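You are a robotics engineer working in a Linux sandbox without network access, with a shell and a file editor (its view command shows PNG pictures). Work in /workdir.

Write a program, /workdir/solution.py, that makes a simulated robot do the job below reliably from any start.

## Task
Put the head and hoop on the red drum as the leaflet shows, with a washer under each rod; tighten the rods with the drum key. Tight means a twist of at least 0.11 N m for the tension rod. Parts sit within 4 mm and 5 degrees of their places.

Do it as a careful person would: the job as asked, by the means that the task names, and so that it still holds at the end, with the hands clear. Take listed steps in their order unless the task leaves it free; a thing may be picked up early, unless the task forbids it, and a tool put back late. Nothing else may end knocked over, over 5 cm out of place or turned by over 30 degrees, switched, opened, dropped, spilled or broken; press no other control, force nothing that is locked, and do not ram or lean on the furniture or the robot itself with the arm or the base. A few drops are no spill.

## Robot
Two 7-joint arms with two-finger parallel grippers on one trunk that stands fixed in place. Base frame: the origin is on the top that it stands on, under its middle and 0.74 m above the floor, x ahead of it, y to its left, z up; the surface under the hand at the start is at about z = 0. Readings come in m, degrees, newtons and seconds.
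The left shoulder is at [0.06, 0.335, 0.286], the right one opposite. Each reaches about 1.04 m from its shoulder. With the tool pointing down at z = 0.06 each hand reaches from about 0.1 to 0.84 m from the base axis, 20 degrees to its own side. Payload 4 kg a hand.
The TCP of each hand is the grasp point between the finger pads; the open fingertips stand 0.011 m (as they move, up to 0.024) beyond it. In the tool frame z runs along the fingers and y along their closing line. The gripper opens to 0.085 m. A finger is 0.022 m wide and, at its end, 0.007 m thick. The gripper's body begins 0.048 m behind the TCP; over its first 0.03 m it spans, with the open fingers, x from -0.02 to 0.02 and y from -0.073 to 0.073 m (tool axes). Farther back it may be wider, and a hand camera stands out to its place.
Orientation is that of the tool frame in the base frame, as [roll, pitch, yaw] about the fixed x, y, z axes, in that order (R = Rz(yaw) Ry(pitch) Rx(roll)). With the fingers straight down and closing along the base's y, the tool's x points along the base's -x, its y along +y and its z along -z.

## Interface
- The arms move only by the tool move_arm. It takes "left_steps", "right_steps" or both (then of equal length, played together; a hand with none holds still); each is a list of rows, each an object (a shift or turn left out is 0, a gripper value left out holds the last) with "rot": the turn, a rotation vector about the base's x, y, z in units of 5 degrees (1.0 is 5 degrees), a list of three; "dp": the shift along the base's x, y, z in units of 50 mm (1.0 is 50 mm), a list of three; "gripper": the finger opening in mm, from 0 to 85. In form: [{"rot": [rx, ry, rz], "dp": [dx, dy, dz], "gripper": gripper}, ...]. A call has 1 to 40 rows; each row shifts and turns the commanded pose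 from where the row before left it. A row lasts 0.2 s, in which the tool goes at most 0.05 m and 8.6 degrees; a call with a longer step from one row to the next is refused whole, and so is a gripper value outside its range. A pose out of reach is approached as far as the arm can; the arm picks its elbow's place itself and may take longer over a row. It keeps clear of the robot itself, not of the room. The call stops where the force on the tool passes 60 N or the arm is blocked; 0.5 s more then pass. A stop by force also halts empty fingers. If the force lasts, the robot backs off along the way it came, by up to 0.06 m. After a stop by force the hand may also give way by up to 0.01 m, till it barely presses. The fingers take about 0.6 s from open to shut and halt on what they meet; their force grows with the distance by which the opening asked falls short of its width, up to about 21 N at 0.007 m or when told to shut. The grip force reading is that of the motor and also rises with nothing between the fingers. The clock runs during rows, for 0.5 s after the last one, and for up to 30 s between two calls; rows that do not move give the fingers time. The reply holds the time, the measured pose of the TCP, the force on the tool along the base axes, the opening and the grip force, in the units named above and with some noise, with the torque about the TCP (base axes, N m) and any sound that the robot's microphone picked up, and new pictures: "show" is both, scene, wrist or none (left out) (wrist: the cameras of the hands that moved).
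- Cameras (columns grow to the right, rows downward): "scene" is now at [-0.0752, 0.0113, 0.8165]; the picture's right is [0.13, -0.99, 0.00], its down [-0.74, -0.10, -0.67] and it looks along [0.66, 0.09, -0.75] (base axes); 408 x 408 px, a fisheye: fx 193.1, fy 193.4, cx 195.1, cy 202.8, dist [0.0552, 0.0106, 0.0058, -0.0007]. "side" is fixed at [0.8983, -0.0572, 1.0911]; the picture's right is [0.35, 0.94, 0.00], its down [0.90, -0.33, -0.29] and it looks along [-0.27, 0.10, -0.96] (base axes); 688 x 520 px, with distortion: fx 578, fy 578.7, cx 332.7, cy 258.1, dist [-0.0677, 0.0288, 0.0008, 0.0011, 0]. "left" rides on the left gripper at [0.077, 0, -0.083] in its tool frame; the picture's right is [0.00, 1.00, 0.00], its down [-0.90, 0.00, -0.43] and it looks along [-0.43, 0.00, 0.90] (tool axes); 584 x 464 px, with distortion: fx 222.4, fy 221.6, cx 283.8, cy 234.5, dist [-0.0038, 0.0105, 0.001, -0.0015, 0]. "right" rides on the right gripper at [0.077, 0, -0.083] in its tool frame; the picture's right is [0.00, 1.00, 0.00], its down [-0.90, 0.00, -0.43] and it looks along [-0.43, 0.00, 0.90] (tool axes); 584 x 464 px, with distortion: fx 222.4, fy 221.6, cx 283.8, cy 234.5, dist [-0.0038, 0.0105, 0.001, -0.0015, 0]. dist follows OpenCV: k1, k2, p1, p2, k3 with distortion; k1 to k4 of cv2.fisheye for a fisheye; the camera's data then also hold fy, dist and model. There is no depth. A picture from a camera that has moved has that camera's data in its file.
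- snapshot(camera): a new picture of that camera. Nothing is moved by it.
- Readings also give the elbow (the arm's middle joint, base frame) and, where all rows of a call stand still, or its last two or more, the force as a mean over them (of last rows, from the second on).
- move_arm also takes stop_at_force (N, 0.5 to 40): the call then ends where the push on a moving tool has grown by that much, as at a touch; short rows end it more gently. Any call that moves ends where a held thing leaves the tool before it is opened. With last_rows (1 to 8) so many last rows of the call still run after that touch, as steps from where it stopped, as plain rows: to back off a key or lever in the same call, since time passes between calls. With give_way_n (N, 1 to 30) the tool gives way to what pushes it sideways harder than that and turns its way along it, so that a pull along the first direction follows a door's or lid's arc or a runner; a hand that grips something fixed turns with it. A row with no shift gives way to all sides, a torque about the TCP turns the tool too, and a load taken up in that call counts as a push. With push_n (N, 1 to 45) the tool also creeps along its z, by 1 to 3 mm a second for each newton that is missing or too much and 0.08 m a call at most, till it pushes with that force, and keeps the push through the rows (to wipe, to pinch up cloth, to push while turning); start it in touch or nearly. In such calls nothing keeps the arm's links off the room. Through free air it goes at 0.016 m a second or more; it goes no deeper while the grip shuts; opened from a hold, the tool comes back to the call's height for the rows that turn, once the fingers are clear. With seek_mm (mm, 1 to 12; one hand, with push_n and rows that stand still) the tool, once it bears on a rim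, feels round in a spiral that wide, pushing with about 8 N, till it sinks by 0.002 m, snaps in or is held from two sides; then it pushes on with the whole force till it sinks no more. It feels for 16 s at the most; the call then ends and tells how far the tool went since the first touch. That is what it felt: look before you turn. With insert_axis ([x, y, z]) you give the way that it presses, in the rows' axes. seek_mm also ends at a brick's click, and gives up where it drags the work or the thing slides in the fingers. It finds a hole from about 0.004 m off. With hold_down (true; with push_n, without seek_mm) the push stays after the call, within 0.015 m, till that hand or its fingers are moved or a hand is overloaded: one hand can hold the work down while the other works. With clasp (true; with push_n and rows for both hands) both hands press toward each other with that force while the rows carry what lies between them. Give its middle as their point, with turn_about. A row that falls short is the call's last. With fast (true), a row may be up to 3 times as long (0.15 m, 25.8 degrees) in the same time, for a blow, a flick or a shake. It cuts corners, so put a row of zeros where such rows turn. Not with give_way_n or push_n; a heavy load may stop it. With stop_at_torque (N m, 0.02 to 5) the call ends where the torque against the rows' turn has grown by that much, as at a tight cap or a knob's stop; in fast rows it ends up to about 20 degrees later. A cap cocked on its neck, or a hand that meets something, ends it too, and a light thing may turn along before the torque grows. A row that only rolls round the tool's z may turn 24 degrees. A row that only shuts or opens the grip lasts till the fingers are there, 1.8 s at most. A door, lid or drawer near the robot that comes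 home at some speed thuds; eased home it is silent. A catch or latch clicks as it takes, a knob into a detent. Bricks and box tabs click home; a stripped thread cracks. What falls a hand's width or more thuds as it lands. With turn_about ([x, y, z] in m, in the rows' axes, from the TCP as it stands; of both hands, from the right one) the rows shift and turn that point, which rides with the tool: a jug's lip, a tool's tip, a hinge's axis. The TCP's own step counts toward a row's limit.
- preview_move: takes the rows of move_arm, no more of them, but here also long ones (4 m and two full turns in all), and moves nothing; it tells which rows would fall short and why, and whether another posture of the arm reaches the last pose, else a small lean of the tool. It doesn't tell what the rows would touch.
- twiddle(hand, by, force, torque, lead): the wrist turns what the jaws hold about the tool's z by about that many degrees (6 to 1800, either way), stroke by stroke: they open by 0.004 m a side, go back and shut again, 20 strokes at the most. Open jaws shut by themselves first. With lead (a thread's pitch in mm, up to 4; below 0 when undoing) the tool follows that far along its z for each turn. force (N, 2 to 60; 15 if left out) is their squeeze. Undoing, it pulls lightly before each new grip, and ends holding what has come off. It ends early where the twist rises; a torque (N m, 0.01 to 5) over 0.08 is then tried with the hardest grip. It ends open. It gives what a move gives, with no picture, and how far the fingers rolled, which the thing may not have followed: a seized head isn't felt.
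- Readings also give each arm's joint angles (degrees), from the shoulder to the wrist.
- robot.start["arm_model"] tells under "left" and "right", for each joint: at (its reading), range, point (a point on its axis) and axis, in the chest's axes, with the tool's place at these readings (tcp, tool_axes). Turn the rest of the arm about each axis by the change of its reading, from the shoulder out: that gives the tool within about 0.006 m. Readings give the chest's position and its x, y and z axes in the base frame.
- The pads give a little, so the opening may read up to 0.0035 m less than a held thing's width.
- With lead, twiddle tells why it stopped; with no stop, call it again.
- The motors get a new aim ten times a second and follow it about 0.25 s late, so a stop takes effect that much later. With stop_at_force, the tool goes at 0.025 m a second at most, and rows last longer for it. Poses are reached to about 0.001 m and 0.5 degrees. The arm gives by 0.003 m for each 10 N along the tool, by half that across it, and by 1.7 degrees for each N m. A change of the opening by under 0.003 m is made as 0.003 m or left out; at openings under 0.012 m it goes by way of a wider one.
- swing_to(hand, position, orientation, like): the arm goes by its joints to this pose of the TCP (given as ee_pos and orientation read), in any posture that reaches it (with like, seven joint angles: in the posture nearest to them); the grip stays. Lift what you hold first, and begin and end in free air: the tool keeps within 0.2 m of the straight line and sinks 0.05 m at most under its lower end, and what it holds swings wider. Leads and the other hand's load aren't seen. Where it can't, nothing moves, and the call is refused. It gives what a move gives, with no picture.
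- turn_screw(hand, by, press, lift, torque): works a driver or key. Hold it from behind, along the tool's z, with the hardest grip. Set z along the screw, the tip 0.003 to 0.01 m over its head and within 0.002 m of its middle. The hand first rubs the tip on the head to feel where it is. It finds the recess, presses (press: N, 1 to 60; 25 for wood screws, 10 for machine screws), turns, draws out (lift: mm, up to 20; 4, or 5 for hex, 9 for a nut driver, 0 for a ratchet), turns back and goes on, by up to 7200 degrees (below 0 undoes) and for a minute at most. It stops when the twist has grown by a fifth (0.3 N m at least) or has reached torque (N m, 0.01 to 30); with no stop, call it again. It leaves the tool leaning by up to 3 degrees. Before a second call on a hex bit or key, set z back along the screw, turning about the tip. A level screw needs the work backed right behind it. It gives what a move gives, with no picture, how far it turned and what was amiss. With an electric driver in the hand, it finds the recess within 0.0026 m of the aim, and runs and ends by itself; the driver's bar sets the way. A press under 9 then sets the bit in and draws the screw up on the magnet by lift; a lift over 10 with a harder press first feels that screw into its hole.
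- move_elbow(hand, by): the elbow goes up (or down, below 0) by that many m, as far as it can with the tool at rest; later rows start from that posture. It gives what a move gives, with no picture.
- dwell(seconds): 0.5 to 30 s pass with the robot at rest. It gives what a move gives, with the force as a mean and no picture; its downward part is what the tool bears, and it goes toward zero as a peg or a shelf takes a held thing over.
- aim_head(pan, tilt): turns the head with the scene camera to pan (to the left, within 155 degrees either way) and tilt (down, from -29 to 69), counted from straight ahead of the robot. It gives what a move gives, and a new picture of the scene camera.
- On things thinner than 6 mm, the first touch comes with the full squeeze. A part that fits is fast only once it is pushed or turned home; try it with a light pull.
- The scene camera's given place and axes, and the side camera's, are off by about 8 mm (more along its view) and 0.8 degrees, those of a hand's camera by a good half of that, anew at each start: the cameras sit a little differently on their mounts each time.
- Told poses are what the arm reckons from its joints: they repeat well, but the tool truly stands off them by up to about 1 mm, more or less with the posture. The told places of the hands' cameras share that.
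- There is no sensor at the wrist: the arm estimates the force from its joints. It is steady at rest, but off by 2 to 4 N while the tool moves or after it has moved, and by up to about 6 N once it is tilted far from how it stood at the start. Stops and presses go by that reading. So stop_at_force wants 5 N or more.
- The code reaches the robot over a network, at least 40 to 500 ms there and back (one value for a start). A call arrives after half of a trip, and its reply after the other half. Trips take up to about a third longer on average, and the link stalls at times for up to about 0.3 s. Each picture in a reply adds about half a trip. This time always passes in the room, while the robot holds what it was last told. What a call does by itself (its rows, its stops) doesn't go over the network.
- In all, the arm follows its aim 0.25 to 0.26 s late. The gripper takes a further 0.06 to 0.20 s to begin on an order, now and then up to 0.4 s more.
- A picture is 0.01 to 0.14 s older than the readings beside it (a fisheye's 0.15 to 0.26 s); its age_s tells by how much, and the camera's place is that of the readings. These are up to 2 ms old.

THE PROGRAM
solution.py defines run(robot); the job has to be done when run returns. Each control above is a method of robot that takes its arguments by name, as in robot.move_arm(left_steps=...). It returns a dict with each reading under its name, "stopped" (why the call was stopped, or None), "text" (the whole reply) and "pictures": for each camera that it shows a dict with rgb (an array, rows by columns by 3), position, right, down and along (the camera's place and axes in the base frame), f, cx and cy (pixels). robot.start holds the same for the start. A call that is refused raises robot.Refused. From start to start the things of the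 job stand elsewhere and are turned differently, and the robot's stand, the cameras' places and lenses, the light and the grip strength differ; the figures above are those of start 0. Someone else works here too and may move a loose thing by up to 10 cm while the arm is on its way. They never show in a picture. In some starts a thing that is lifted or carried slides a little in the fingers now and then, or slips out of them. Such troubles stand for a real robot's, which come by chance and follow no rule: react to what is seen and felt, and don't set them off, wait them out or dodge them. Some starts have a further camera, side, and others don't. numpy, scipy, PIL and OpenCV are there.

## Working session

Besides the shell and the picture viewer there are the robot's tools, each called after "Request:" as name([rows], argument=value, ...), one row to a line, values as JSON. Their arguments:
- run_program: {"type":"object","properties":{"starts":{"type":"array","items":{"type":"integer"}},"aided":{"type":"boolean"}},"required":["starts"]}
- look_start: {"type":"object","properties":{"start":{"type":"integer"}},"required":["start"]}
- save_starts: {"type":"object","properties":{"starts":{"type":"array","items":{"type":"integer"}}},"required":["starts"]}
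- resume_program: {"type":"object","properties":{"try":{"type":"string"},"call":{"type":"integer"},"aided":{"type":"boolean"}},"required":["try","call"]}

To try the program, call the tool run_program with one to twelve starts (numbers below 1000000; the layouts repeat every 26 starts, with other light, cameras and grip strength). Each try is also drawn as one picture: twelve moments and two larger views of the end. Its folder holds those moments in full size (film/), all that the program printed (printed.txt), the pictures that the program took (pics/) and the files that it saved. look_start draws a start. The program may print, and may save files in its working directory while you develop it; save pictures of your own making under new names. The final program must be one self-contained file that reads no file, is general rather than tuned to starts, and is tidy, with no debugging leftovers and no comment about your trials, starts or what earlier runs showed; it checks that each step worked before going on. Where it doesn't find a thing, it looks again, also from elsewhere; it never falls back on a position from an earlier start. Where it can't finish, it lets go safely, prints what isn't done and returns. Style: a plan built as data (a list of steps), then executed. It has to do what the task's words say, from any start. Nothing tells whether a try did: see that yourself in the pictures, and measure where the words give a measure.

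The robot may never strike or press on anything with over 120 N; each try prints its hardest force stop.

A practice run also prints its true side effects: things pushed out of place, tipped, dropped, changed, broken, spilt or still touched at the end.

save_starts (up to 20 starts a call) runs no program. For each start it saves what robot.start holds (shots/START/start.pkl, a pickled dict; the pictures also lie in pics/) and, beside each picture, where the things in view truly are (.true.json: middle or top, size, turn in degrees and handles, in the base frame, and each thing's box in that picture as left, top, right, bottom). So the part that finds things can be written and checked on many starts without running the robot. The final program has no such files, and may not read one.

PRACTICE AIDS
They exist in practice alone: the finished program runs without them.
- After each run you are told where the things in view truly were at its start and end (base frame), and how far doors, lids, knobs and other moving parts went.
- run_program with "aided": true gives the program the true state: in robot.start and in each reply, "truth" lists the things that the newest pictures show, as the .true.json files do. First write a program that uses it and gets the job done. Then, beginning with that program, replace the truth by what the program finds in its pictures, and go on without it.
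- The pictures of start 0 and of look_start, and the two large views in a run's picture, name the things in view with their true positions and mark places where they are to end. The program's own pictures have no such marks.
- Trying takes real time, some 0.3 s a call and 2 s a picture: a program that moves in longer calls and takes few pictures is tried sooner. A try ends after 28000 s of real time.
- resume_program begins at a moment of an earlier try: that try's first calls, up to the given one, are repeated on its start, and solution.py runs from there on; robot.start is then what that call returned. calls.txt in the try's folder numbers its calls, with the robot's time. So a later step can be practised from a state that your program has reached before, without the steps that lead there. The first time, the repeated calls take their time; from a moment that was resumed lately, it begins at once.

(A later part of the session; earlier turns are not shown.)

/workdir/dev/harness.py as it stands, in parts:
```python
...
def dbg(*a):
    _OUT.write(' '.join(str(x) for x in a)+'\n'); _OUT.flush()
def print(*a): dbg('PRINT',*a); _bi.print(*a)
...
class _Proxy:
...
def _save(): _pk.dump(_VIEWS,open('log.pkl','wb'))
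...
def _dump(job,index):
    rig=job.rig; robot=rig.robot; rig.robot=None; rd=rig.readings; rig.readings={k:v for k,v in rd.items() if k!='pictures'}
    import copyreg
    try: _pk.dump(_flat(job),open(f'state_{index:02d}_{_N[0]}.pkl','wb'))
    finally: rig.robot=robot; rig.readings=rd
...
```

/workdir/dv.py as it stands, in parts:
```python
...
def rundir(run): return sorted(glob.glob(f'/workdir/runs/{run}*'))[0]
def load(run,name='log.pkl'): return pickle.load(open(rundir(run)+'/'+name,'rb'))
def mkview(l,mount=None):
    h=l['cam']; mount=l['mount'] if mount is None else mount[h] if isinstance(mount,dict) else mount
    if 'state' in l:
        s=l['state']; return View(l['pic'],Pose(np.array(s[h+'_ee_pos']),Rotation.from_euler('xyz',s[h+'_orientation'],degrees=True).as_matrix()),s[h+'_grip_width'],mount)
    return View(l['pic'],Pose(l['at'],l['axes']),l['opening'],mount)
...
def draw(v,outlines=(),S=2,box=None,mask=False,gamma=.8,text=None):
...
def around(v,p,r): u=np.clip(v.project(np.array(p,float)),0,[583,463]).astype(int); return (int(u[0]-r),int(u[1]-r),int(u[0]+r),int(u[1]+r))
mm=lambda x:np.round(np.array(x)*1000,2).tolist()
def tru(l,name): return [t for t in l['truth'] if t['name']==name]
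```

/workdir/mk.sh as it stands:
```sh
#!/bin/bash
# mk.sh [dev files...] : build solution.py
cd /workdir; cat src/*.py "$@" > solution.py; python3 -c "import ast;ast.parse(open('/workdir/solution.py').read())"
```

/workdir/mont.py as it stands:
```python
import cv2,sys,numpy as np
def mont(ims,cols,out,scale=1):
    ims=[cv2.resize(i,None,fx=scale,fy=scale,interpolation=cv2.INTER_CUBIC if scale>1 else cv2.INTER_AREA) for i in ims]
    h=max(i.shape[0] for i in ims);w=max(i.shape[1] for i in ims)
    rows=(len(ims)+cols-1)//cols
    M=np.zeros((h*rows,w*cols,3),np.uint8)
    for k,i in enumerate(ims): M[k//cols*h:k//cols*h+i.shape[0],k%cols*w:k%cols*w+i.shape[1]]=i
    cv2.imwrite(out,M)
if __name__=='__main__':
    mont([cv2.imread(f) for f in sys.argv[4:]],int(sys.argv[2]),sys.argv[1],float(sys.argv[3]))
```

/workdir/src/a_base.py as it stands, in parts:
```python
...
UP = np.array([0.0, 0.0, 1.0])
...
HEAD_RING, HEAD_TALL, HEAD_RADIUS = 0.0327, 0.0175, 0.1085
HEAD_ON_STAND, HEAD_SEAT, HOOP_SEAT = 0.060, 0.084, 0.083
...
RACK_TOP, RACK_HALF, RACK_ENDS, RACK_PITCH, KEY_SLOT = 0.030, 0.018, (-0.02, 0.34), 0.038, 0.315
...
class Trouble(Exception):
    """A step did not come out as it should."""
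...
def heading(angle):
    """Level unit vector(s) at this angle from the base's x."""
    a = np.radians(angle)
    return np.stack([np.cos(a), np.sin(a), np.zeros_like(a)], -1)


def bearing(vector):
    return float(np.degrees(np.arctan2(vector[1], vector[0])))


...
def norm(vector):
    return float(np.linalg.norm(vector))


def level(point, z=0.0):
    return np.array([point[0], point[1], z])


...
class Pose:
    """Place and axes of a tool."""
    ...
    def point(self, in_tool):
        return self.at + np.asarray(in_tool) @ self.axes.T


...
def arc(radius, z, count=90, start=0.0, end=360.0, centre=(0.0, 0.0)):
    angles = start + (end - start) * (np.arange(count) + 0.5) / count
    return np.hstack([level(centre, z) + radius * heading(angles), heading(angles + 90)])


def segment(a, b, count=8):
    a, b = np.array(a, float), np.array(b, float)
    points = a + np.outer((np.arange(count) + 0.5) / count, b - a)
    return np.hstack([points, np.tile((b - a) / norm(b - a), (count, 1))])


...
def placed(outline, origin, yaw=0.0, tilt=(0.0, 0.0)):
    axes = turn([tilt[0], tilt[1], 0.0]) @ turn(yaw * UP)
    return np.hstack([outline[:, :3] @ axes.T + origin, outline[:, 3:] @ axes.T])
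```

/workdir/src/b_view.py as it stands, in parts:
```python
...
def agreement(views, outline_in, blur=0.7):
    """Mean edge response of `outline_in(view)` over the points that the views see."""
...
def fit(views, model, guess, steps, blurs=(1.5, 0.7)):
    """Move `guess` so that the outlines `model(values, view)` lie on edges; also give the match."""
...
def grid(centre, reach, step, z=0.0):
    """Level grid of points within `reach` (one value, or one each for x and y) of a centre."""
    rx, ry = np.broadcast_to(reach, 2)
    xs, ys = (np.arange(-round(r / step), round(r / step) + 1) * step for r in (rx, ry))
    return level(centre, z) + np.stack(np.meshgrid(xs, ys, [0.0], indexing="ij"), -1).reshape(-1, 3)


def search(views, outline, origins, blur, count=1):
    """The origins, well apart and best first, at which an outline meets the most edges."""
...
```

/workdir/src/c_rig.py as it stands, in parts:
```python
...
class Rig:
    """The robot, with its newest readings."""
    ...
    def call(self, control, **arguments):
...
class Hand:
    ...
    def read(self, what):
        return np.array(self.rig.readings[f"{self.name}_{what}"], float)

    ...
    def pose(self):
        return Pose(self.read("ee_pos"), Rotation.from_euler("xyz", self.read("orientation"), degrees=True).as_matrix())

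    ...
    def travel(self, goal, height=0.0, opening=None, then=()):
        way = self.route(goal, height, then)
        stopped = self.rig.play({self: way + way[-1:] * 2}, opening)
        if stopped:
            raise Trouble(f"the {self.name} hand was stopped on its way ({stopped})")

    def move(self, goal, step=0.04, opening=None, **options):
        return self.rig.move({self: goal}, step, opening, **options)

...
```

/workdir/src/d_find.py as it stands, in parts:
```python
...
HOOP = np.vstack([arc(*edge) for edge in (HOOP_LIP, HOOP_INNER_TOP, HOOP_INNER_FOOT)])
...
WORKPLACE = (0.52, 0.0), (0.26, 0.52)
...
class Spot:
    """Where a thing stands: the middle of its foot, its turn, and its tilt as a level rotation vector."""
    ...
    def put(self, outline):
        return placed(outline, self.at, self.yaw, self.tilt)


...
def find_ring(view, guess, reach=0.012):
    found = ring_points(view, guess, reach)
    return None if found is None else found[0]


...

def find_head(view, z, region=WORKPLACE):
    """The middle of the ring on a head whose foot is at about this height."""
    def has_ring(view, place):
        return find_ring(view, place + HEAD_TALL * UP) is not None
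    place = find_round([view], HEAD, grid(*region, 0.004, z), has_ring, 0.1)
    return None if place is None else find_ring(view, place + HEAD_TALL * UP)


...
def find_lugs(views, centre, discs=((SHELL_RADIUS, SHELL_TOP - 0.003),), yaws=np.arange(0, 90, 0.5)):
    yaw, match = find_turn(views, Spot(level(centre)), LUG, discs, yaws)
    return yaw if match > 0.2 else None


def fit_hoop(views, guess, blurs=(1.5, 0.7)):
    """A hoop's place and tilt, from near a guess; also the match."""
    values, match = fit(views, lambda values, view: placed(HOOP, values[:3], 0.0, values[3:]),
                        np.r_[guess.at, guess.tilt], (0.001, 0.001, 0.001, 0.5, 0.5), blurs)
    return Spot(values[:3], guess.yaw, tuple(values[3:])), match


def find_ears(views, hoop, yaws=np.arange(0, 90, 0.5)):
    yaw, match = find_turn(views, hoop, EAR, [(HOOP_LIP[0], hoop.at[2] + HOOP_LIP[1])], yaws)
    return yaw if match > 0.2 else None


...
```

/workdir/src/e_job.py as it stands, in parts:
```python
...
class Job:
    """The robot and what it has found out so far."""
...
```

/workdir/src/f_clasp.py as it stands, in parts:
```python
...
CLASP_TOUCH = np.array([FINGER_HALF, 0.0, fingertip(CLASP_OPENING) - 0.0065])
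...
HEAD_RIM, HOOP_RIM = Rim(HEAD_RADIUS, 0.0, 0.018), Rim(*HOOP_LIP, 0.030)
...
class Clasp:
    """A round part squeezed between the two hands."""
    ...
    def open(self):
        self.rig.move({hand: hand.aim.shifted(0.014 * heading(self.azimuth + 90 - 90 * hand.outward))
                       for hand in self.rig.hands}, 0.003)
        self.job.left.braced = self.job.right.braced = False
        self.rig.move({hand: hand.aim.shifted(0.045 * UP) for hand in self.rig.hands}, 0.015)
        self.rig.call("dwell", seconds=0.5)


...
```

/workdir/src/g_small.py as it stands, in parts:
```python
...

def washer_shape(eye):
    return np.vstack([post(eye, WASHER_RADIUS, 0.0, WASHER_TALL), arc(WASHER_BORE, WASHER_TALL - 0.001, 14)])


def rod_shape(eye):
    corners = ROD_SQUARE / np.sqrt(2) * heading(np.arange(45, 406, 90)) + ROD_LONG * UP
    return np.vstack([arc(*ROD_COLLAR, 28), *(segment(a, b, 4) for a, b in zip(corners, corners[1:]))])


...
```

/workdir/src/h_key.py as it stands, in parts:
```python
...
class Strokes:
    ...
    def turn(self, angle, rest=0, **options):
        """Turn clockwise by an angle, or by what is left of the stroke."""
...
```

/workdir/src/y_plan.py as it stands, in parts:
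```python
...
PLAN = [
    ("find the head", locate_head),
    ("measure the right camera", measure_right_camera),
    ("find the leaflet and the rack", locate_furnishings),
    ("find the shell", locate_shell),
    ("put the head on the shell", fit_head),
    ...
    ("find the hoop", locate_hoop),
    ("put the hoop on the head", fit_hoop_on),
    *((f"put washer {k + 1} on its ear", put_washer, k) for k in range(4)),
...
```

```bash
cd /workdir; cat > dev/s9.py <<'E'
def _th(tag):
    T=_ROBOT[0].snapshot(camera='left').get('truth') or []
    R=_RIG[0].readings
    dbg('   TH',tag,R['time'],*[f"{t['name'][5:]} {t['centre']} y{t['yaw']} t{t['tilt']};" for t in T if t['name'] in('drum hoop','drum head')])
_RIG=[None]
_play0=Rig.play
def _play(s,paths,opening=None,**o):
    if len(paths)==2 and s.left.braced and max(map(len,paths.values()))>6 and not o:
        n=max(map(len,paths.values()))
        for k in range(0,n,5):
            r=_play0(s,{h:p[k:k+5] for h,p in paths.items()},opening); _th(k)
            if r: return r
        return None
    return _play0(s,paths,opening,**o)
Rig.play=_play
_close0=Clasp.close
def _close(s): _close0(s); _th('closed')
Clasp.close=_close
def run(robot):
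    robot=_ROBOT[0]=_Proxy(robot); job=Job(robot); t0=_time.time(); _RIG[0]=job.rig
    try:
        for i,(name,f,*a) in enumerate(PLAN[:8]):
            _TAG[0]=f.__name__; dbg('STEP',i,name,f'real {_time.time()-t0:.0f} robot {job.rig.readings["time"]}'); f(job,*a)
            _dump(job,i)
    except Exception:
        dbg('FAIL',_tb.format_exc())
        for k in range(3): job.rig.call('dwell',seconds=5); _th('wait')
    _save()
E
./mk.sh dev/harness.py dev/s9.py
```

```text
(no output)
```

Request:
run_program(starts=[1,5,6,7], aided=true)

```text
start 1: the program ran to its end; ended at 220 s after 163 calls; force stops 0; side effects: none; picture: runs/033_start1/film.png
truly, at the start (base frame, m): drum shell middle [0.506, 0.005, 0.05], turned 104.0 degrees; drum head middle [0.56, -0.295, 0.069], turned 90.0 degrees; drum hoop middle [0.568, 0.319, 0.015], turned 94.0 degrees; sleeved washer middle [0.694, -0.17, 0.033], turned 90.0 degrees; sleeved washer middle [0.694, -0.132, 0.033], turned 90.0 degrees; sleeved washer middle [0.694, -0.094, 0.033], turned 90.0 degrees; sleeved washer middle [0.694, -0.056, 0.033], turned 90.0 degrees; tension rod middle [0.694, -0.018, 0.03], turned 90.0 degrees; tension rod middle [0.694, 0.02, 0.03], turned 90.0 degrees; tension rod middle [0.694, 0.058, 0.03], turned 90.0 degrees; tension rod middle [0.694, 0.096, 0.03], turned 90.0 degrees; leaflet middle [0.209, 0.021, 0.133], turned 84.0 degrees; drum key middle [0.694, 0.145, 0.05], turned -180.0 degrees
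truly, at the end (base frame, m): drum shell middle [0.506, 0.005, 0.05], turned 104.0 degrees; drum head middle [0.505, 0.005, 0.093], turned 90.0 degrees; drum hoop middle [0.504, 0.005, 0.098], turned 104.0 degrees; sleeved washer middle [0.694, -0.17, 0.033], turned 90.0 degrees; sleeved washer middle [0.694, -0.132, 0.033], turned 90.0 degrees; sleeved washer middle [0.694, -0.094, 0.033], turned 90.0 degrees; sleeved washer middle [0.694, -0.056, 0.033], turned 90.0 degrees; tension rod middle [0.694, -0.018, 0.03], turned 90.0 degrees; tension rod middle [0.694, 0.02, 0.03], turned 90.0 degrees; tension rod middle [0.694, 0.058, 0.03], turned 90.0 degrees; tension rod middle [0.694, 0.096, 0.03], turned 90.0 degrees; drum key middle [0.694, 0.145, 0.05], turned -180.0 degrees; leaflet middle [0.209, 0.021, 0.133], turned 84.0 degrees; yellow patch lead middle [0.415, 0.532, 0.004]

start 5: the program ran to its end; ended at 241 s after 152 calls; force stops 0; side effects: tom hoop is still touched; picture: runs/033_start5/film.png
truly, at the start (base frame, m): drum shell middle [0.534, -0.065, 0.05], turned -87.0 degrees; drum head middle [0.56, -0.295, 0.069], turned 90.0 degrees; drum hoop middle [0.487, 0.29, 0.015], turned 176.0 degrees; sleeved washer middle [0.694, -0.17, 0.033], turned 90.0 degrees; sleeved washer middle [0.694, -0.132, 0.033], turned 90.0 degrees; sleeved washer middle [0.694, -0.094, 0.033], turned 90.0 degrees; sleeved washer middle [0.694, -0.056, 0.033], turned 90.0 degrees; tension rod middle [0.694, -0.018, 0.03], turned 90.0 degrees; tension rod middle [0.694, 0.02, 0.03], turned 90.0 degrees; tension rod middle [0.694, 0.058, 0.03], turned 90.0 degrees; tension rod middle [0.694, 0.096, 0.03], turned 90.0 degrees; leaflet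 middle [0.26, -0.121, 0.133], turned 99.0 degrees; drum key middle [0.694, 0.145, 0.05], turned -180.0 degrees
truly, at the end (base frame, m): drum shell middle [0.534, -0.065, 0.05], turned -87.0 degrees; drum head middle [0.534, -0.064, 0.093], turned 90.0 degrees; drum hoop middle [0.531, -0.065, 0.129], turned -177.0 degrees; sleeved washer middle [0.694, -0.17, 0.033], turned 90.0 degrees; sleeved washer middle [0.694, -0.132, 0.033], turned 90.0 degrees; sleeved washer middle [0.694, -0.094, 0.033], turned 90.0 degrees; sleeved washer middle [0.694, -0.056, 0.033], turned 90.0 degrees; tension rod middle [0.694, -0.018, 0.03], turned 90.0 degrees; tension rod middle [0.694, 0.02, 0.03], turned 90.0 degrees; tension rod middle [0.694, 0.058, 0.03], turned 90.0 degrees; tension rod middle [0.694, 0.096, 0.03], turned 90.0 degrees; drum key middle [0.694, 0.145, 0.05], turned -180.0 degrees; leaflet middle [0.26, -0.121, 0.133], turned 99.0 degrees

start 6: the program ran to its end; ended at 297 s after 159 calls; force stops 0; side effects: none; picture: runs/033_start6/film.png
truly, at the start (base frame, m): drum shell middle [0.485, 0.038, 0.05], turned -109.0 degrees; drum head middle [0.56, -0.295, 0.069], turned 90.0 degrees; drum hoop middle [0.547, 0.34, 0.015], turned -26.0 degrees; sleeved washer middle [0.694, -0.17, 0.033], turned 90.0 degrees; sleeved washer middle [0.694, -0.132, 0.033], turned 90.0 degrees; sleeved washer middle [0.694, -0.094, 0.033], turned 90.0 degrees; sleeved washer middle [0.694, -0.056, 0.033], turned 90.0 degrees; tension rod middle [0.694, -0.018, 0.03], turned 90.0 degrees; tension rod middle [0.694, 0.02, 0.03], turned 90.0 degrees; tension rod middle [0.694, 0.058, 0.03], turned 90.0 degrees; tension rod middle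 [0.694, 0.096, 0.03], turned 90.0 degrees; leaflet middle [0.241, -0.033, 0.133], turned 88.0 degrees; drum key middle [0.694, 0.145, 0.05], turned -180.0 degrees; yellow patch plug middle [0.276, 0.508, 0.008], turned -90.0 degrees; yellow patch lead middle [0.415, 0.532, 0.004]
truly, at the end (base frame, m): drum shell middle [0.485, 0.038, 0.05], turned -109.0 degrees; drum head middle [0.484, 0.037, 0.093], turned 90.0 degrees; drum hoop middle [0.485, 0.037, 0.098], turned -19.0 degrees; sleeved washer middle [0.694, -0.17, 0.033], turned 90.0 degrees; sleeved washer middle [0.694, -0.132, 0.033], turned 90.0 degrees; sleeved washer middle [0.694, -0.094, 0.033], turned 90.0 degrees; sleeved washer middle [0.694, -0.056, 0.033], turned 90.0 degrees; tension rod middle [0.694, -0.018, 0.03], turned 90.0 degrees; tension rod middle [0.694, 0.02, 0.03], turned 90.0 degrees; tension rod middle [0.694, 0.058, 0.03], turned 90.0 degrees; tension rod middle [0.694, 0.096, 0.03], turned 90.0 degrees; drum key middle [0.694, 0.145, 0.05], turned -180.0 degrees; leaflet middle [0.241, -0.033, 0.133], turned 88.0 degrees

start 7: the program ran to its end; ended at 241 s after 159 calls; force stops 0; side effects: none; picture: runs/033_start7/film.png
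truly, at the start (base frame, m): drum shell middle [0.504, -0.034, 0.05], turned -89.0 degrees; drum head middle [0.56, -0.295, 0.069], turned 90.0 degrees; drum hoop middle [0.508, 0.228, 0.015], turned -2.0 degrees; sleeved washer middle [0.694, -0.17, 0.033], turned 90.0 degrees; sleeved washer middle [0.694, -0.132, 0.033], turned 90.0 degrees; sleeved washer middle [0.694, -0.094, 0.033], turned 90.0 degrees; sleeved washer middle [0.694, -0.056, 0.033], turned 90.0 degrees; tension rod middle [0.694, -0.018, 0.03], turned 90.0 degrees; tension rod middle [0.694, 0.02, 0.03], turned 90.0 degrees; tension rod middle [0.694, 0.058, 0.03], turned 90.0 degrees; tension rod middle [0.694, 0.096, 0.03], turned 90.0 degrees; leaflet middle [0.241, -0.052, 0.133], turned 96.0 degrees; drum key middle [0.694, 0.145, 0.05], turned -180.0 degrees
truly, at the end (base frame, m): drum shell middle [0.504, -0.034, 0.05], turned -89.0 degrees; drum head middle [0.503, -0.033, 0.093], turned 91.0 degrees; drum hoop middle [0.503, -0.032, 0.098], turned 90.0 degrees; sleeved washer middle [0.694, -0.17, 0.033], turned 90.0 degrees; sleeved washer middle [0.694, -0.132, 0.033], turned 90.0 degrees; sleeved washer middle [0.694, -0.094, 0.033], turned 90.0 degrees; sleeved washer middle [0.694, -0.056, 0.033], turned 90.0 degrees; tension rod middle [0.694, -0.018, 0.03], turned 90.0 degrees; tension rod middle [0.694, 0.02, 0.03], turned 90.0 degrees; tension rod middle [0.694, 0.058, 0.03], turned 90.0 degrees; tension rod middle [0.694, 0.096, 0.03], turned 90.0 degrees; leaflet middle [0.241, -0.052, 0.133], turned 96.0 degrees; drum key middle [0.694, 0.145, 0.05], turned -180.0 degrees
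```

```bash
cd /workdir; for s in 1 5 6 7; do echo == $s; awk '/STEP 7/{f=1} f' runs/033_start$s/out.txt | grep -E "TH|hoop_over|Trouble" | sed 's/head \[[^;]*;//; s/   TH //; s/hoop //' | tr '\n' '|' | cut -c1-1500; echo; awk '/STEP 4/{f=1} /STEP 5/{f=0} f' runs/033_start$s/out.txt | grep -E "TH" | grep -o "head [^;]*;" | grep -o " t[0-9]*" | tr -d '\n'; echo; done
```

```text
== 1
closed 190.5  [0.57, 0.321, 0.015] y94.0 t0;|0 192.2  [0.569, 0.321, 0.048] y94.0 t1;|5 193.8  [0.569, 0.321, 0.089] y94.0 t1;|10 195.5  [0.57, 0.321, 0.131] y94.0 t1;|15 196.8  [0.57, 0.321, 0.133] y94.0 t1;|0 199.6  [0.559, 0.27, 0.133] y96.0 t1;|5 201.4  [0.548, 0.209, 0.133] y97.0 t0;|10 203.1  [0.535, 0.15, 0.133] y99.0 t1;|15 204.7  [0.523, 0.09, 0.132] y101.0 t0;|20 206.4  [0.512, 0.031, 0.133] y103.0 t0;|25 208.1  [0.506, 0.004, 0.133] y104.0 t1;|   = hoop_over_ring Spot([507.4, 3.9, 119.3],0.00,[0.35, 0.76])|   = hoop_over_ring Spot([506.4, 4.8, 106.6],0.00,[-0.05, 0.03])|

 t0 t0 t0 t0 t0 t0 t0 t0 t0 t1
== 5
closed 197.9  [0.488, 0.29, 0.015] y177.0 t0;|0 200.1  [0.487, 0.29, 0.047] y177.0 t4;|5 202.1  [0.487, 0.29, 0.087] y177.0 t6;|10 204.0  [0.487, 0.29, 0.127] y177.0 t7;|15 205.6  [0.488, 0.29, 0.129] y177.0 t7;|0 208.8  [0.493, 0.239, 0.129] y178.0 t8;|5 210.7  [0.501, 0.178, 0.129] y179.0 t8;|10 212.7  [0.508, 0.118, 0.129] y180.0 t9;|15 214.7  [0.515, 0.058, 0.129] y-179.0 t8;|20 216.6  [0.523, -0.001, 0.129] y-178.0 t7;|25 218.6  [0.53, -0.061, 0.129] y-177.0 t7;|30 220.2  [0.531, -0.065, 0.129] y-177.0 t7;|   = hoop_over_ring None|    raise Trouble("the slipped from the hands")|<run_path>.Trouble: the slipped from the hands|wait 228.3  [0.531, -0.065, 0.129] y-177.0 t7;|wait 234.3  [0.531, -0.065, 0.129] y-177.0 t7;|wait 240.3  [0.531, -0.065, 0.129] y-177.0 t7;|

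 t1 t2 t1 t1 t1 t1 t1 t1 t1
== 6
closed 251.4  [0.545, 0.341, 0.016] y-26.0 t0;|0 254.2  [0.545, 0.341, 0.048] y-26.0 t1;|5 257.0  [0.544, 0.341, 0.087] y-27.0 t1;|10 259.8  [0.544, 0.341, 0.126] y-26.0 t1;|15 262.1  [0.544, 0.341, 0.129] y-26.0 t1;|0 266.4  [0.534, 0.29, 0.129] y-25.0 t2;|5 269.1  [0.523, 0.231, 0.129] y-24.0 t2;|10 271.9  [0.511, 0.172, 0.13] y-22.0 t3;|15 274.6  [0.499, 0.113, 0.13] y-21.0 t3;|20 277.4  [0.488, 0.054, 0.131] y-19.0 t4;|25 280.0  [0.485, 0.039, 0.131] y-19.0 t4;|   = hoop_over_ring Spot([483.9, 39.6, 117.2],0.00,[3.2, 1.47])|   = hoop_over_ring Spot([484.4, 37.7, 106.4],0.00,[0.52, -0.05])|

 t0 t0 t0 t0 t0 t0 t0 t0 t0 t0 t0
== 7
closed 201.4  [0.508, 0.23, 0.015] y-2.0 t0;|0 203.4  [0.508, 0.229, 0.048] y-2.0 t1;|5 205.4  [0.507, 0.23, 0.088] y-2.0 t1;|10 207.4  [0.507, 0.23, 0.128] y-2.0 t1;|15 209.0  [0.508, 0.23, 0.13] y-2.0 t1;|0 212.2  [0.508, 0.2, 0.131] y8.0 t1;|5 214.2  [0.508, 0.164, 0.132] y21.0 t1;|10 216.2  [0.508, 0.13, 0.132] y33.0 t0;|15 218.2  [0.507, 0.095, 0.133] y45.0 t0;|20 220.2  [0.507, 0.06, 0.133] y58.0 t1;|25 222.1  [0.506, 0.025, 0.133] y70.0 t1;|30 224.1  [0.505, -0.01, 0.134] y82.0 t1;|35 226.1  [0.505, -0.033, 0.134] y90.0 t1;|40 227.3  [0.505, -0.033, 0.134] y90.0 t1;|   = hoop_over_ring Spot([505.5, -34.4, 120.5],0.00,[-0.58, 0.02])|   = hoop_over_ring Spot([503.6, -34.0, 106.6],0.00,[-0.23, 0.46])|

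 t1 t1 t1 t1 t1 t1 t1 t1 t1 t1
```

```bash
cd /workdir; cat > /tmp/a.py <<'E'
exec(open('dv.py').read())
ims=[]
for r in ('032_start4','032_start3','032_start6'):
    L=load(r)
    for i,l in enumerate(L):
        for (name,g,yaw,at,m) in l.get('fits',[]):
            if name=='rod_shape' and g[2]<.01:
                v=mkview(l); o=Spot(at,yaw).put(rod_shape(None))
                print(r,i,l['cam'],mm(at-g),round(m,2),round(yaw))
                b=around(v,at+.05*UP,48)
                ims.append(draw(v,[o] if len(ims)%2 else [],S=4,box=b,text=f'{r[-1]} {i} {m:.2f}'))
ims=ims[:9]
cv2.imwrite('v/a.png',np.vstack([np.hstack(ims[k:k+3]) for k in (0,3,6)]))
E
python3 /tmp/a.py
```

```text
032_start4 51 right [-1.87, -0.6, 0.0] 0.2 0
032_start3 51 right [-0.47, 0.08, 0.0] 0.35 0
032_start3 54 left [0.37, 0.86, 0.0] 0.48 0
032_start3 57 left [0.32, 0.82, 0.0] 0.4 0
032_start3 60 left [1.13, 0.96, 0.0] 0.4 0
032_start6 51 right [0.33, -0.75, 0.0] 0.42 0
032_start6 54 left [0.34, -0.55, 0.0] 0.36 0
032_start6 57 left [0.21, -0.53, 0.0] 0.4 0
032_start6 60 left [0.25, -0.56, 0.0] 0.43 0
```

View /workdir/v/a.png

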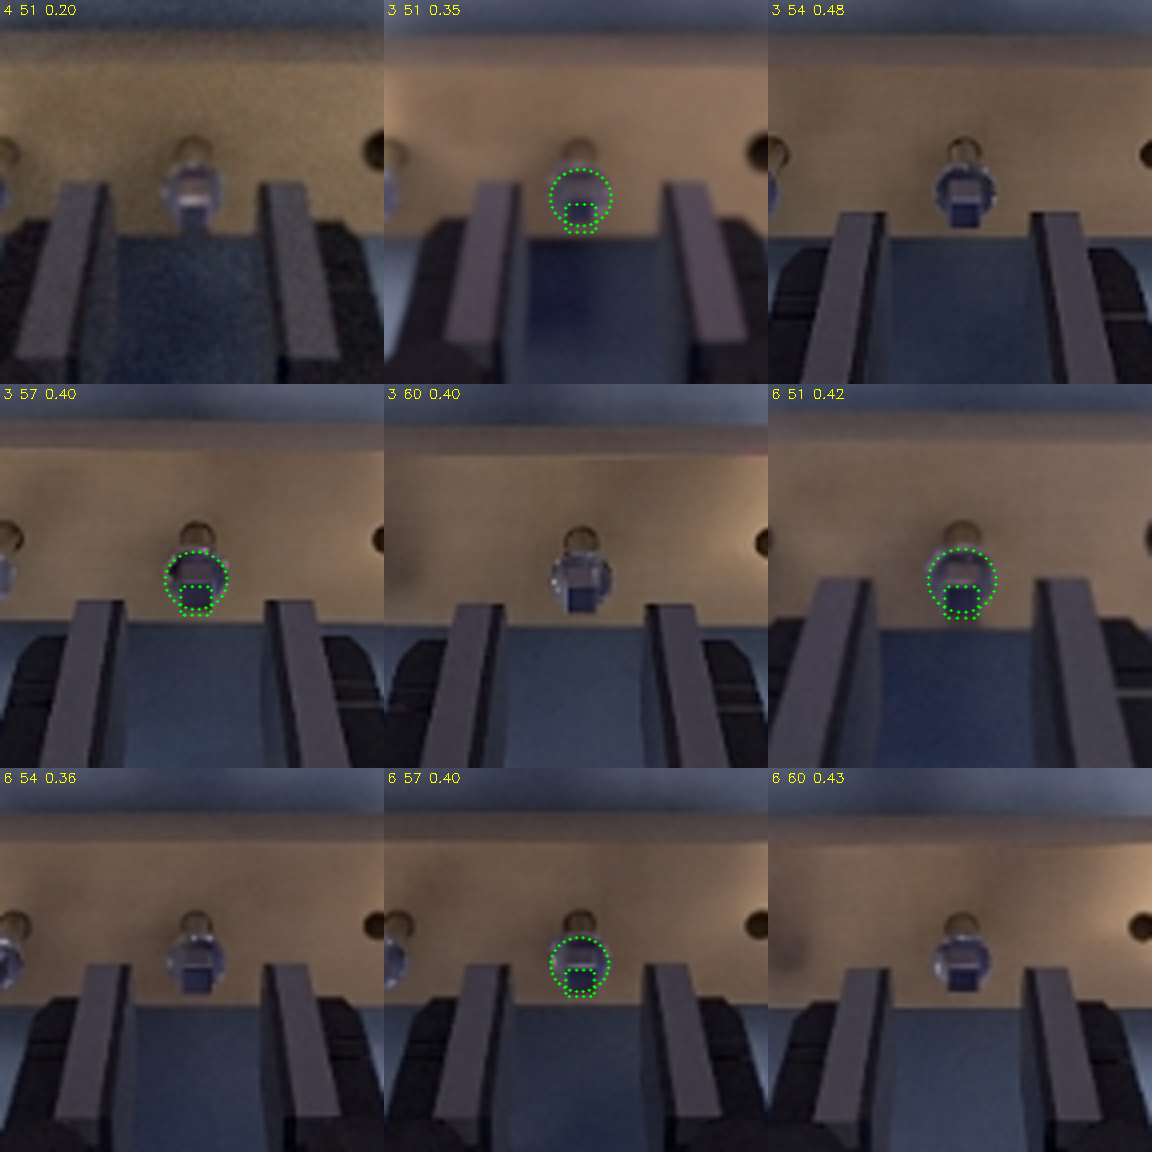

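```bash
cd /workdir; cat > /tmp/a.py <<'E'
exec(open('dv.py').read())
def loc(view,outline,reach,b1,b2):
    shift,=search([view],outline,grid((0.,0.),reach,.0005),b1)
    shift,m=fit([view],lambda v,w:placed(outline,level(v)),shift[:2],(.0005,.0005),(b2,))
    return shift,m
for r in ('032_start4','032_start3','032_start6'):
    L=load(r)
    for i,l in enumerate(L):
        for (name,g,yaw,at,m) in l.get('fits',[]):
            if name in('rod_shape','washer_shape') and g[2]<.04:
                v=mkview(l); sp=Spot(g,yaw); eye=turn(-yaw*UP)@(v.eye-g)
                rod=sp.put(globals()[name](eye)); z=RACK_TOP-g[2]
                ed=sp.put(np.vstack([segment((x,-.02,z),(x,.02,z),12) for x in(-RACK_HALF,RACK_HALF)]))
                out=[]
                for o,b1,b2 in((rod,1,.7),(rod,1.3,1.),(ed,1,.7),(np.vstack([rod,ed]),1.3,1.)):
                    s,m=loc(v,o,.005,b1,b2); out.append(f'{np.round(s*1000,1)} {m:.2f}')
                print(r[-1],i,name[:3],*out,sep=' | ')
print()
for r in ('032_start1','032_start7','032_start6','032_start4','033_start5','033_start6'):
    L=load(r); st=pickle.load(open(glob.glob(rundir(r)+'/state_06*')[0],'rb')); ring0=level(st['job']['drum'][2]['at'],HEAD_SEAT+HEAD_TALL)
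    idx=[i for i,l in enumerate(L) if l['tag']=='fit_hoop_on'][2:]
    for a,b in zip(idx[::2],idx[1::2]):
        vs=[mkview(L[a]),mkview(L[b])]
        tips=[v.pose.point(CLASP_TOUCH) for v in vs]; foot=np.mean(tips,0)-HOOP_RIM.z*UP; ax=heading(bearing(tips[0]-tips[1]))
        for v in vs: v.eye=v.eye+ring0-find_ring(v,ring0)
        def out(at,t): return placed(HOOP,at,0,t)
        t0=time.time()
        c=max(((foot+dz*UP,roll*ax[:2]) for dz in np.arange(-6,7,2)*1e-3 for roll in range(-14,15,2)),key=lambda c:agreement(vs,lambda v:out(*c),2.5))
        h,m=fit_hoop(vs,Spot(c[0],0,c[1]),(2.5,1.5,.7))
        T=tru(L[b],'drum hoop')[0]
        print(r,a,'fit',mm(h.at),np.round(h.tilt,1),f'{m:.2f}','hands',mm(foot),'true',T['centre'],T['tilt'],f'{time.time()-t0:.1f}s')
E
python3 /tmp/a.py
```

```text
4 | 39 | was | [-0.6 -0.3] 0.72 | [-0.5 -0.3] 0.72 | [-0.3  3.6] 0.82 | [-0.4 -0.2] 0.73
4 | 42 | was | [-0.7 -0.4] 0.74 | [-0.7 -0.4] 0.74 | [-0.4 -1. ] 0.71 | [-0.6 -0.4] 0.73
4 | 45 | was | [-0.7 -0.7] 0.47 | [-0.8 -0.6] 0.47 | [2.2 6. ] 0.11 | [-0.7 -0.5] 0.33
4 | 48 | was | [-0.7 -0.7] 0.59 | [-0.8 -0.7] 0.59 | [0.4 5.5] 0.10 | [-0.8 -0.6] 0.42
4 | 51 | rod | [-1.9 -0.6] 0.20 | [ 5.1 -1.7] 0.15 | [-0.7 -3.4] 0.62 | [ 5.2 -1.7] 0.24
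3 | 39 | was | [1.  0.2] 0.79 | [1.  0.3] 0.79 | [1.  3.1] 0.67 | [1.  0.2] 0.75
3 | 42 | was | [0.9 0.4] 0.81 | [0.9 0.4] 0.81 | [ 0.6 -4.3] 0.75 | [0.9 0.4] 0.78
3 | 45 | was | [1.  0.5] 0.68 | [1.  0.6] 0.68 | [-1.5  5.3] 0.04 | [1.  0.6] 0.51
3 | 48 | was | [1.  0.3] 0.58 | [1.  0.5] 0.58 | [-3.7  5.8] 0.09 | [1.  0.5] 0.43
3 | 51 | rod | [-0.5  0.1] 0.35 | [-0.3  0.2] 0.35 | [ 0.7 -3. ] 0.73 | [0.3 0.3] 0.43
3 | 54 | rod | [0.4 0.9] 0.48 | [0.4 0.7] 0.47 | [1.  2.6] 0.80 | [0.7 0.7] 0.53
3 | 57 | rod | [0.3 0.8] 0.40 | [0.4 0.7] 0.40 | [1.  3.6] 0.76 | [1.  0.7] 0.47
3 | 60 | rod | [1.1 1. ] 0.40 | [1.1 1. ] 0.40 | [1.3 3.6] 0.79 | [1.1 1. ] 0.51
6 | 39 | was | [ 0.5 -1. ] 0.74 | [ 0.5 -1. ] 0.74 | [0.3 0.1] 0.82 | [ 0.4 -1. ] 0.73
6 | 42 | was | [ 0.4 -1. ] 0.76 | [ 0.4 -1.1] 0.76 | [ 0.4 -3.3] 0.77 | [ 0.4 -1.1] 0.75
6 | 45 | was | [ 0.9 -0.9] 0.60 | [ 0.9 -0.8] 0.60 | [2.8 5.3] 0.12 | [ 0.9 -0.8] 0.45
6 | 48 | was | [ 1.  -0.6] 0.65 | [ 1.  -0.6] 0.65 | [3.9 5.8] 0.15 | [ 1.  -0.6] 0.48
6 | 51 | rod | [ 0.3 -0.8] 0.42 | [ 0.3 -0.8] 0.42 | [ 0.7 -3.6] 0.74 | [ 0.4 -0.7] 0.50
6 | 54 | rod | [ 0.3 -0.5] 0.36 | [ 0.3 -0.6] 0.36 | [1.  4.5] 0.89 | [ 0.6 -0.6] 0.45
6 | 57 | rod | [ 0.2 -0.5] 0.40 | [ 0.2 -0.4] 0.40 | [1.  5.2] 0.87 | [ 0.6 -0.3] 0.47
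6 | 60 | rod | [ 0.2 -0.6] 0.43 | [ 0.4 -0.3] 0.43 | [1.1 2.5] 0.80 | [ 0.4 -0.5] 0.50

032_start1 30 fit [502.63, 4.11, 120.02] [-1.8  7.5] 0.72 hands [505.49, 4.25, 118.6] true [0.504, 0.004, 0.133] 8 0.3s
032_start7 30 fit [502.74, -40.55, 115.99] [-4.5  4.5] 0.64 hands [505.22, -36.99, 116.0] true [0.504, -0.038, 0.129] 6 0.4s
032_start6 30 fit [483.48, 41.22, 116.21] [3.9 3.3] 0.71 hands [486.6, 37.59, 118.41] true [0.484, 0.04, 0.13] 5 0.4s
032_start6 32 fit [484.85, 39.99, 98.63] [1.6 3.5] 0.74 hands [488.44, 37.72, 100.61] true [0.486, 0.039, 0.112] 4 0.4s
032_start6 34 fit [480.69, 46.48, 100.12] [-5.7  8.1] 0.49 hands [485.96, 41.04, 107.34] true [0.483, 0.042, 0.119] 5 0.3s
032_start6 36 fit [483.66, 36.19, 109.84] [ 0.5 -0.7] 0.73 hands [484.9, 35.66, 112.01] true [0.484, 0.037, 0.124] 0 0.3s
032_start4 30 fit [456.36, -24.47, 120.6] [ 1.1 -0.5] 0.70 hands [455.9, -24.91, 119.45] true [0.456, -0.025, 0.134] 1 0.3s
032_start4 32 fit [458.35, -25.74, 106.69] [-2.6  1.6] 0.70 hands [458.16, -25.81, 105.41] true [0.458, -0.026, 0.12] 2 0.4s
032_start4 34 fit [458.04, -26.63, 106.37] [0.1 0.2] 0.68 hands [457.19, -28.07, 105.2] true [0.457, -0.028, 0.12] 1 0.3s
032_start4 36 fit [458.09, -26.2, 106.27] [-0.6  0.6] 0.69 hands [457.85, -27.18, 104.91] true [0.457, -0.027, 0.12] 0 0.3s
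033_start5 30 fit [529.39, -66.61, 115.62] [-3.8  6.8] 0.72 hands [532.55, -64.34, 115.87] true [0.531, -0.065, 0.129] 7 0.3s
033_start6 30 fit [484.03, 39.74, 117.14] [3.  1.9] 0.73 hands [486.54, 37.13, 117.89] true [0.485, 0.039, 0.131] 4 0.3s
033_start6 32 fit [484.54, 37.79, 106.36] [-0.1  0.7] 0.74 hands [486.28, 36.9, 107.45] true [0.485, 0.038, 0.12] 1 0.3s
```

```bash
cd /workdir; cp -r src /tmp/src_v1; python3 - <<'E'
import re
def sub(f,a,b,n=1):
    s=open(f).read(); assert a in s,(f,a); open(f,'w').write(s.replace(a,b,n))
sub('src/c_rig.py','''            raise Trouble(f"the {self.name} hand was stopped on its way ({stopped})")
''','''            raise Trouble(f"the {self.name} hand was stopped on its way ({stopped})")
        if norm(self.pose.at - self.aim.at) > 0.0012:
            self.aim = Pose(self.pose.at, self.aim.axes)
''')
sub('src/d_find.py','''def find_head(view, z, region=WORKPLACE):''','''def find_head(view, z, region=WORKPLACE):''')
sub('src/d_find.py','''def find_ears(views''','''def refit_hoop(views, guess, reach, slant):
    """The hoop, up to `reach` from a guess and tilted by up to `slant` more; None if it is not there."""
    origins = np.vstack([grid(guess.at, reach, 0.003, guess.at[2] + lift) for lift in (-0.005, 0.0, 0.005)])
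    tilts = grid(guess.tilt, slant, 4.0)[:, :2]
    guesses = [Spot(search(views, placed(HOOP[::3], np.zeros(3), 0.0, tilt), origins, 2.5)[0], guess.yaw, tilt) for tilt in tilts]
    guesses.sort(key=lambda spot: -agreement(views, lambda view: spot.put(HOOP), 2.5))
    hoop, match = max((fit_hoop(views, spot, (2.5, 1.5, 0.7)) for spot in guesses[:3]), key=lambda pair: pair[1])
    return hoop if match > 0.5 else None


def find_ears(views''')
E
cat > /tmp/a.py <<'E'
exec(open('dv.py').read())
for r in ('032_start1','032_start7','032_start6','032_start4','033_start5'):
    L=load(r); st=pickle.load(open(glob.glob(rundir(r)+'/state_06*')[0],'rb')); ring0=level(st['job']['drum'][2]['at'],HEAD_SEAT+HEAD_TALL)
    idx=[i for i,l in enumerate(L) if l['tag']=='fit_hoop_on'][2:]
    for a,b in zip(idx[::2],idx[1::2]):
        vs=[mkview(L[a]),mkview(L[b])]
        tips=[v.pose.point(CLASP_TOUCH) for v in vs]; foot=np.mean(tips,0)-HOOP_RIM.z*UP
        for v in vs: v.eye=v.eye+ring0-find_ring(v,ring0)
        t0=time.time(); h=refit_hoop(vs,Spot(foot),.006,8); T=tru(L[b],'drum hoop')[0]
        print(r,a,h and (mm(h.at),np.round(h.tilt,1)),'true',T['centre'],T['tilt'],f'{time.time()-t0:.1f}s')
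    for i,l in enumerate(L):
        if l['tag']=='seat':
            v=mkview(l); t0=time.time(); h=refit_hoop([v],Spot(level(ring0,.088)),.015,4); print('  seat',mm(h.at),np.round(h.tilt,1),mm(find_ring(v,ring0)),f'{time.time()-t0:.1f}s', find_lugs([v],level(ring0),((HEAD_RADIUS,.092),)))
def loc(view,outline,reach,b1,b2):
    shift,=search([view],outline,grid((0.,0.),reach,.0005),b1)
    return fit([view],lambda v,w:placed(outline,level(v)),shift[:2],(.0005,.0005),(b2,))
for r in ('032_start4','032_start3','032_start6'):
    L=load(r)
    for i,l in enumerate(L):
        for (name,g,yaw,at,m) in l.get('fits',[]):
            if name in('rod_shape',) and g[2]<.04:
                v=mkview(l); sp=Spot(g,0); z=RACK_TOP; out=[]
                ed=np.vstack([segment((x,-.025,z),(x,.025,z),14) for x in(-RACK_HALF,RACK_HALF)])
                for hr in(.0027,.0032):
                    o=sp.put(np.vstack([rod_shape(None),ed,*(arc(hr,z,12,centre=(0,y)) for y in(-.038,0,.038))]))
                    s,m=loc(v,o,.003,1,.7); out.append(f'{np.round(s*1000,1)} {m:.2f}')
                print(r[-1],i,*out,sep=' | ')
E
python3 /tmp/a.py
```

```text
032_start1 30 ([502.66, 4.23, 120.03], array([-2. ,  7.5])) true [0.504, 0.004, 0.133] 8 0.7s
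032_start7 30 ([502.61, -40.75, 115.86], array([-4.2,  4.4])) true [0.504, -0.038, 0.129] 6 0.7s
032_start6 30 ([483.37, 41.01, 116.3], array([4.4, 3. ])) true [0.484, 0.04, 0.13] 5 0.6s
032_start6 32 ([484.82, 40.05, 98.59], array([1.6, 3.5])) true [0.486, 0.039, 0.112] 4 0.7s
032_start6 34 ([482.14, 41.3, 105.35], array([0.1, 4.4])) true [0.483, 0.042, 0.119] 5 0.6s
032_start6 36 ([483.8, 36.2, 109.94], array([ 0.4, -0.5])) true [0.484, 0.037, 0.124] 0 0.7s
  seat [481.61, 37.04, 84.18] [ 1.3 -3. ] [483.33, 38.28, 101.24] 0.3s None
032_start4 30 ([456.39, -24.5, 120.59], array([ 1.2, -0.4])) true [0.456, -0.025, 0.134] 1 0.6s
032_start4 32 ([458.35, -25.74, 106.69], array([-2.6,  1.6])) true [0.458, -0.026, 0.12] 2 0.7s
032_start4 34 ([458.01, -26.7, 106.35], array([0.2, 0.1])) true [0.457, -0.028, 0.12] 1 0.6s
032_start4 36 ([457.96, -26.27, 106.3], array([-0.4,  0.3])) true [0.457, -0.027, 0.12] 0 0.6s
  seat [456.32, -26.02, 84.89] [-1.  -1.4] [456.91, -26.28, 101.44] 0.3s None
033_start5 30 ([529.56, -66.59, 115.71], array([-3.7,  7. ])) true [0.531, -0.065, 0.129] 7 0.6s
4 | 51 | [-0.4  0.3] 0.27 | [-0.6 -0.1] 0.33
3 | 51 | [0.9 0.2] 0.38 | [0.7 0.1] 0.45
3 | 54 | [0.9 0.9] 0.43 | [1.  0.7] 0.49
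3 | 57 | [1.3 0.6] 0.44 | [1.2 0.6] 0.51
3 | 60 | [1.2 1. ] 0.44 | [1.2 0.9] 0.48
6 | 51 | [ 1.  -0.2] 0.36 | [ 0.6 -0.7] 0.45
6 | 54 | [ 1.  -0.6] 0.46 | [ 1.1 -0.6] 0.50
6 | 57 | [ 0.9 -0.5] 0.42 | [ 1.1 -0.5] 0.49
6 | 60 | [ 0.8 -0.2] 0.44 | [ 0.7 -0.4] 0.48
```

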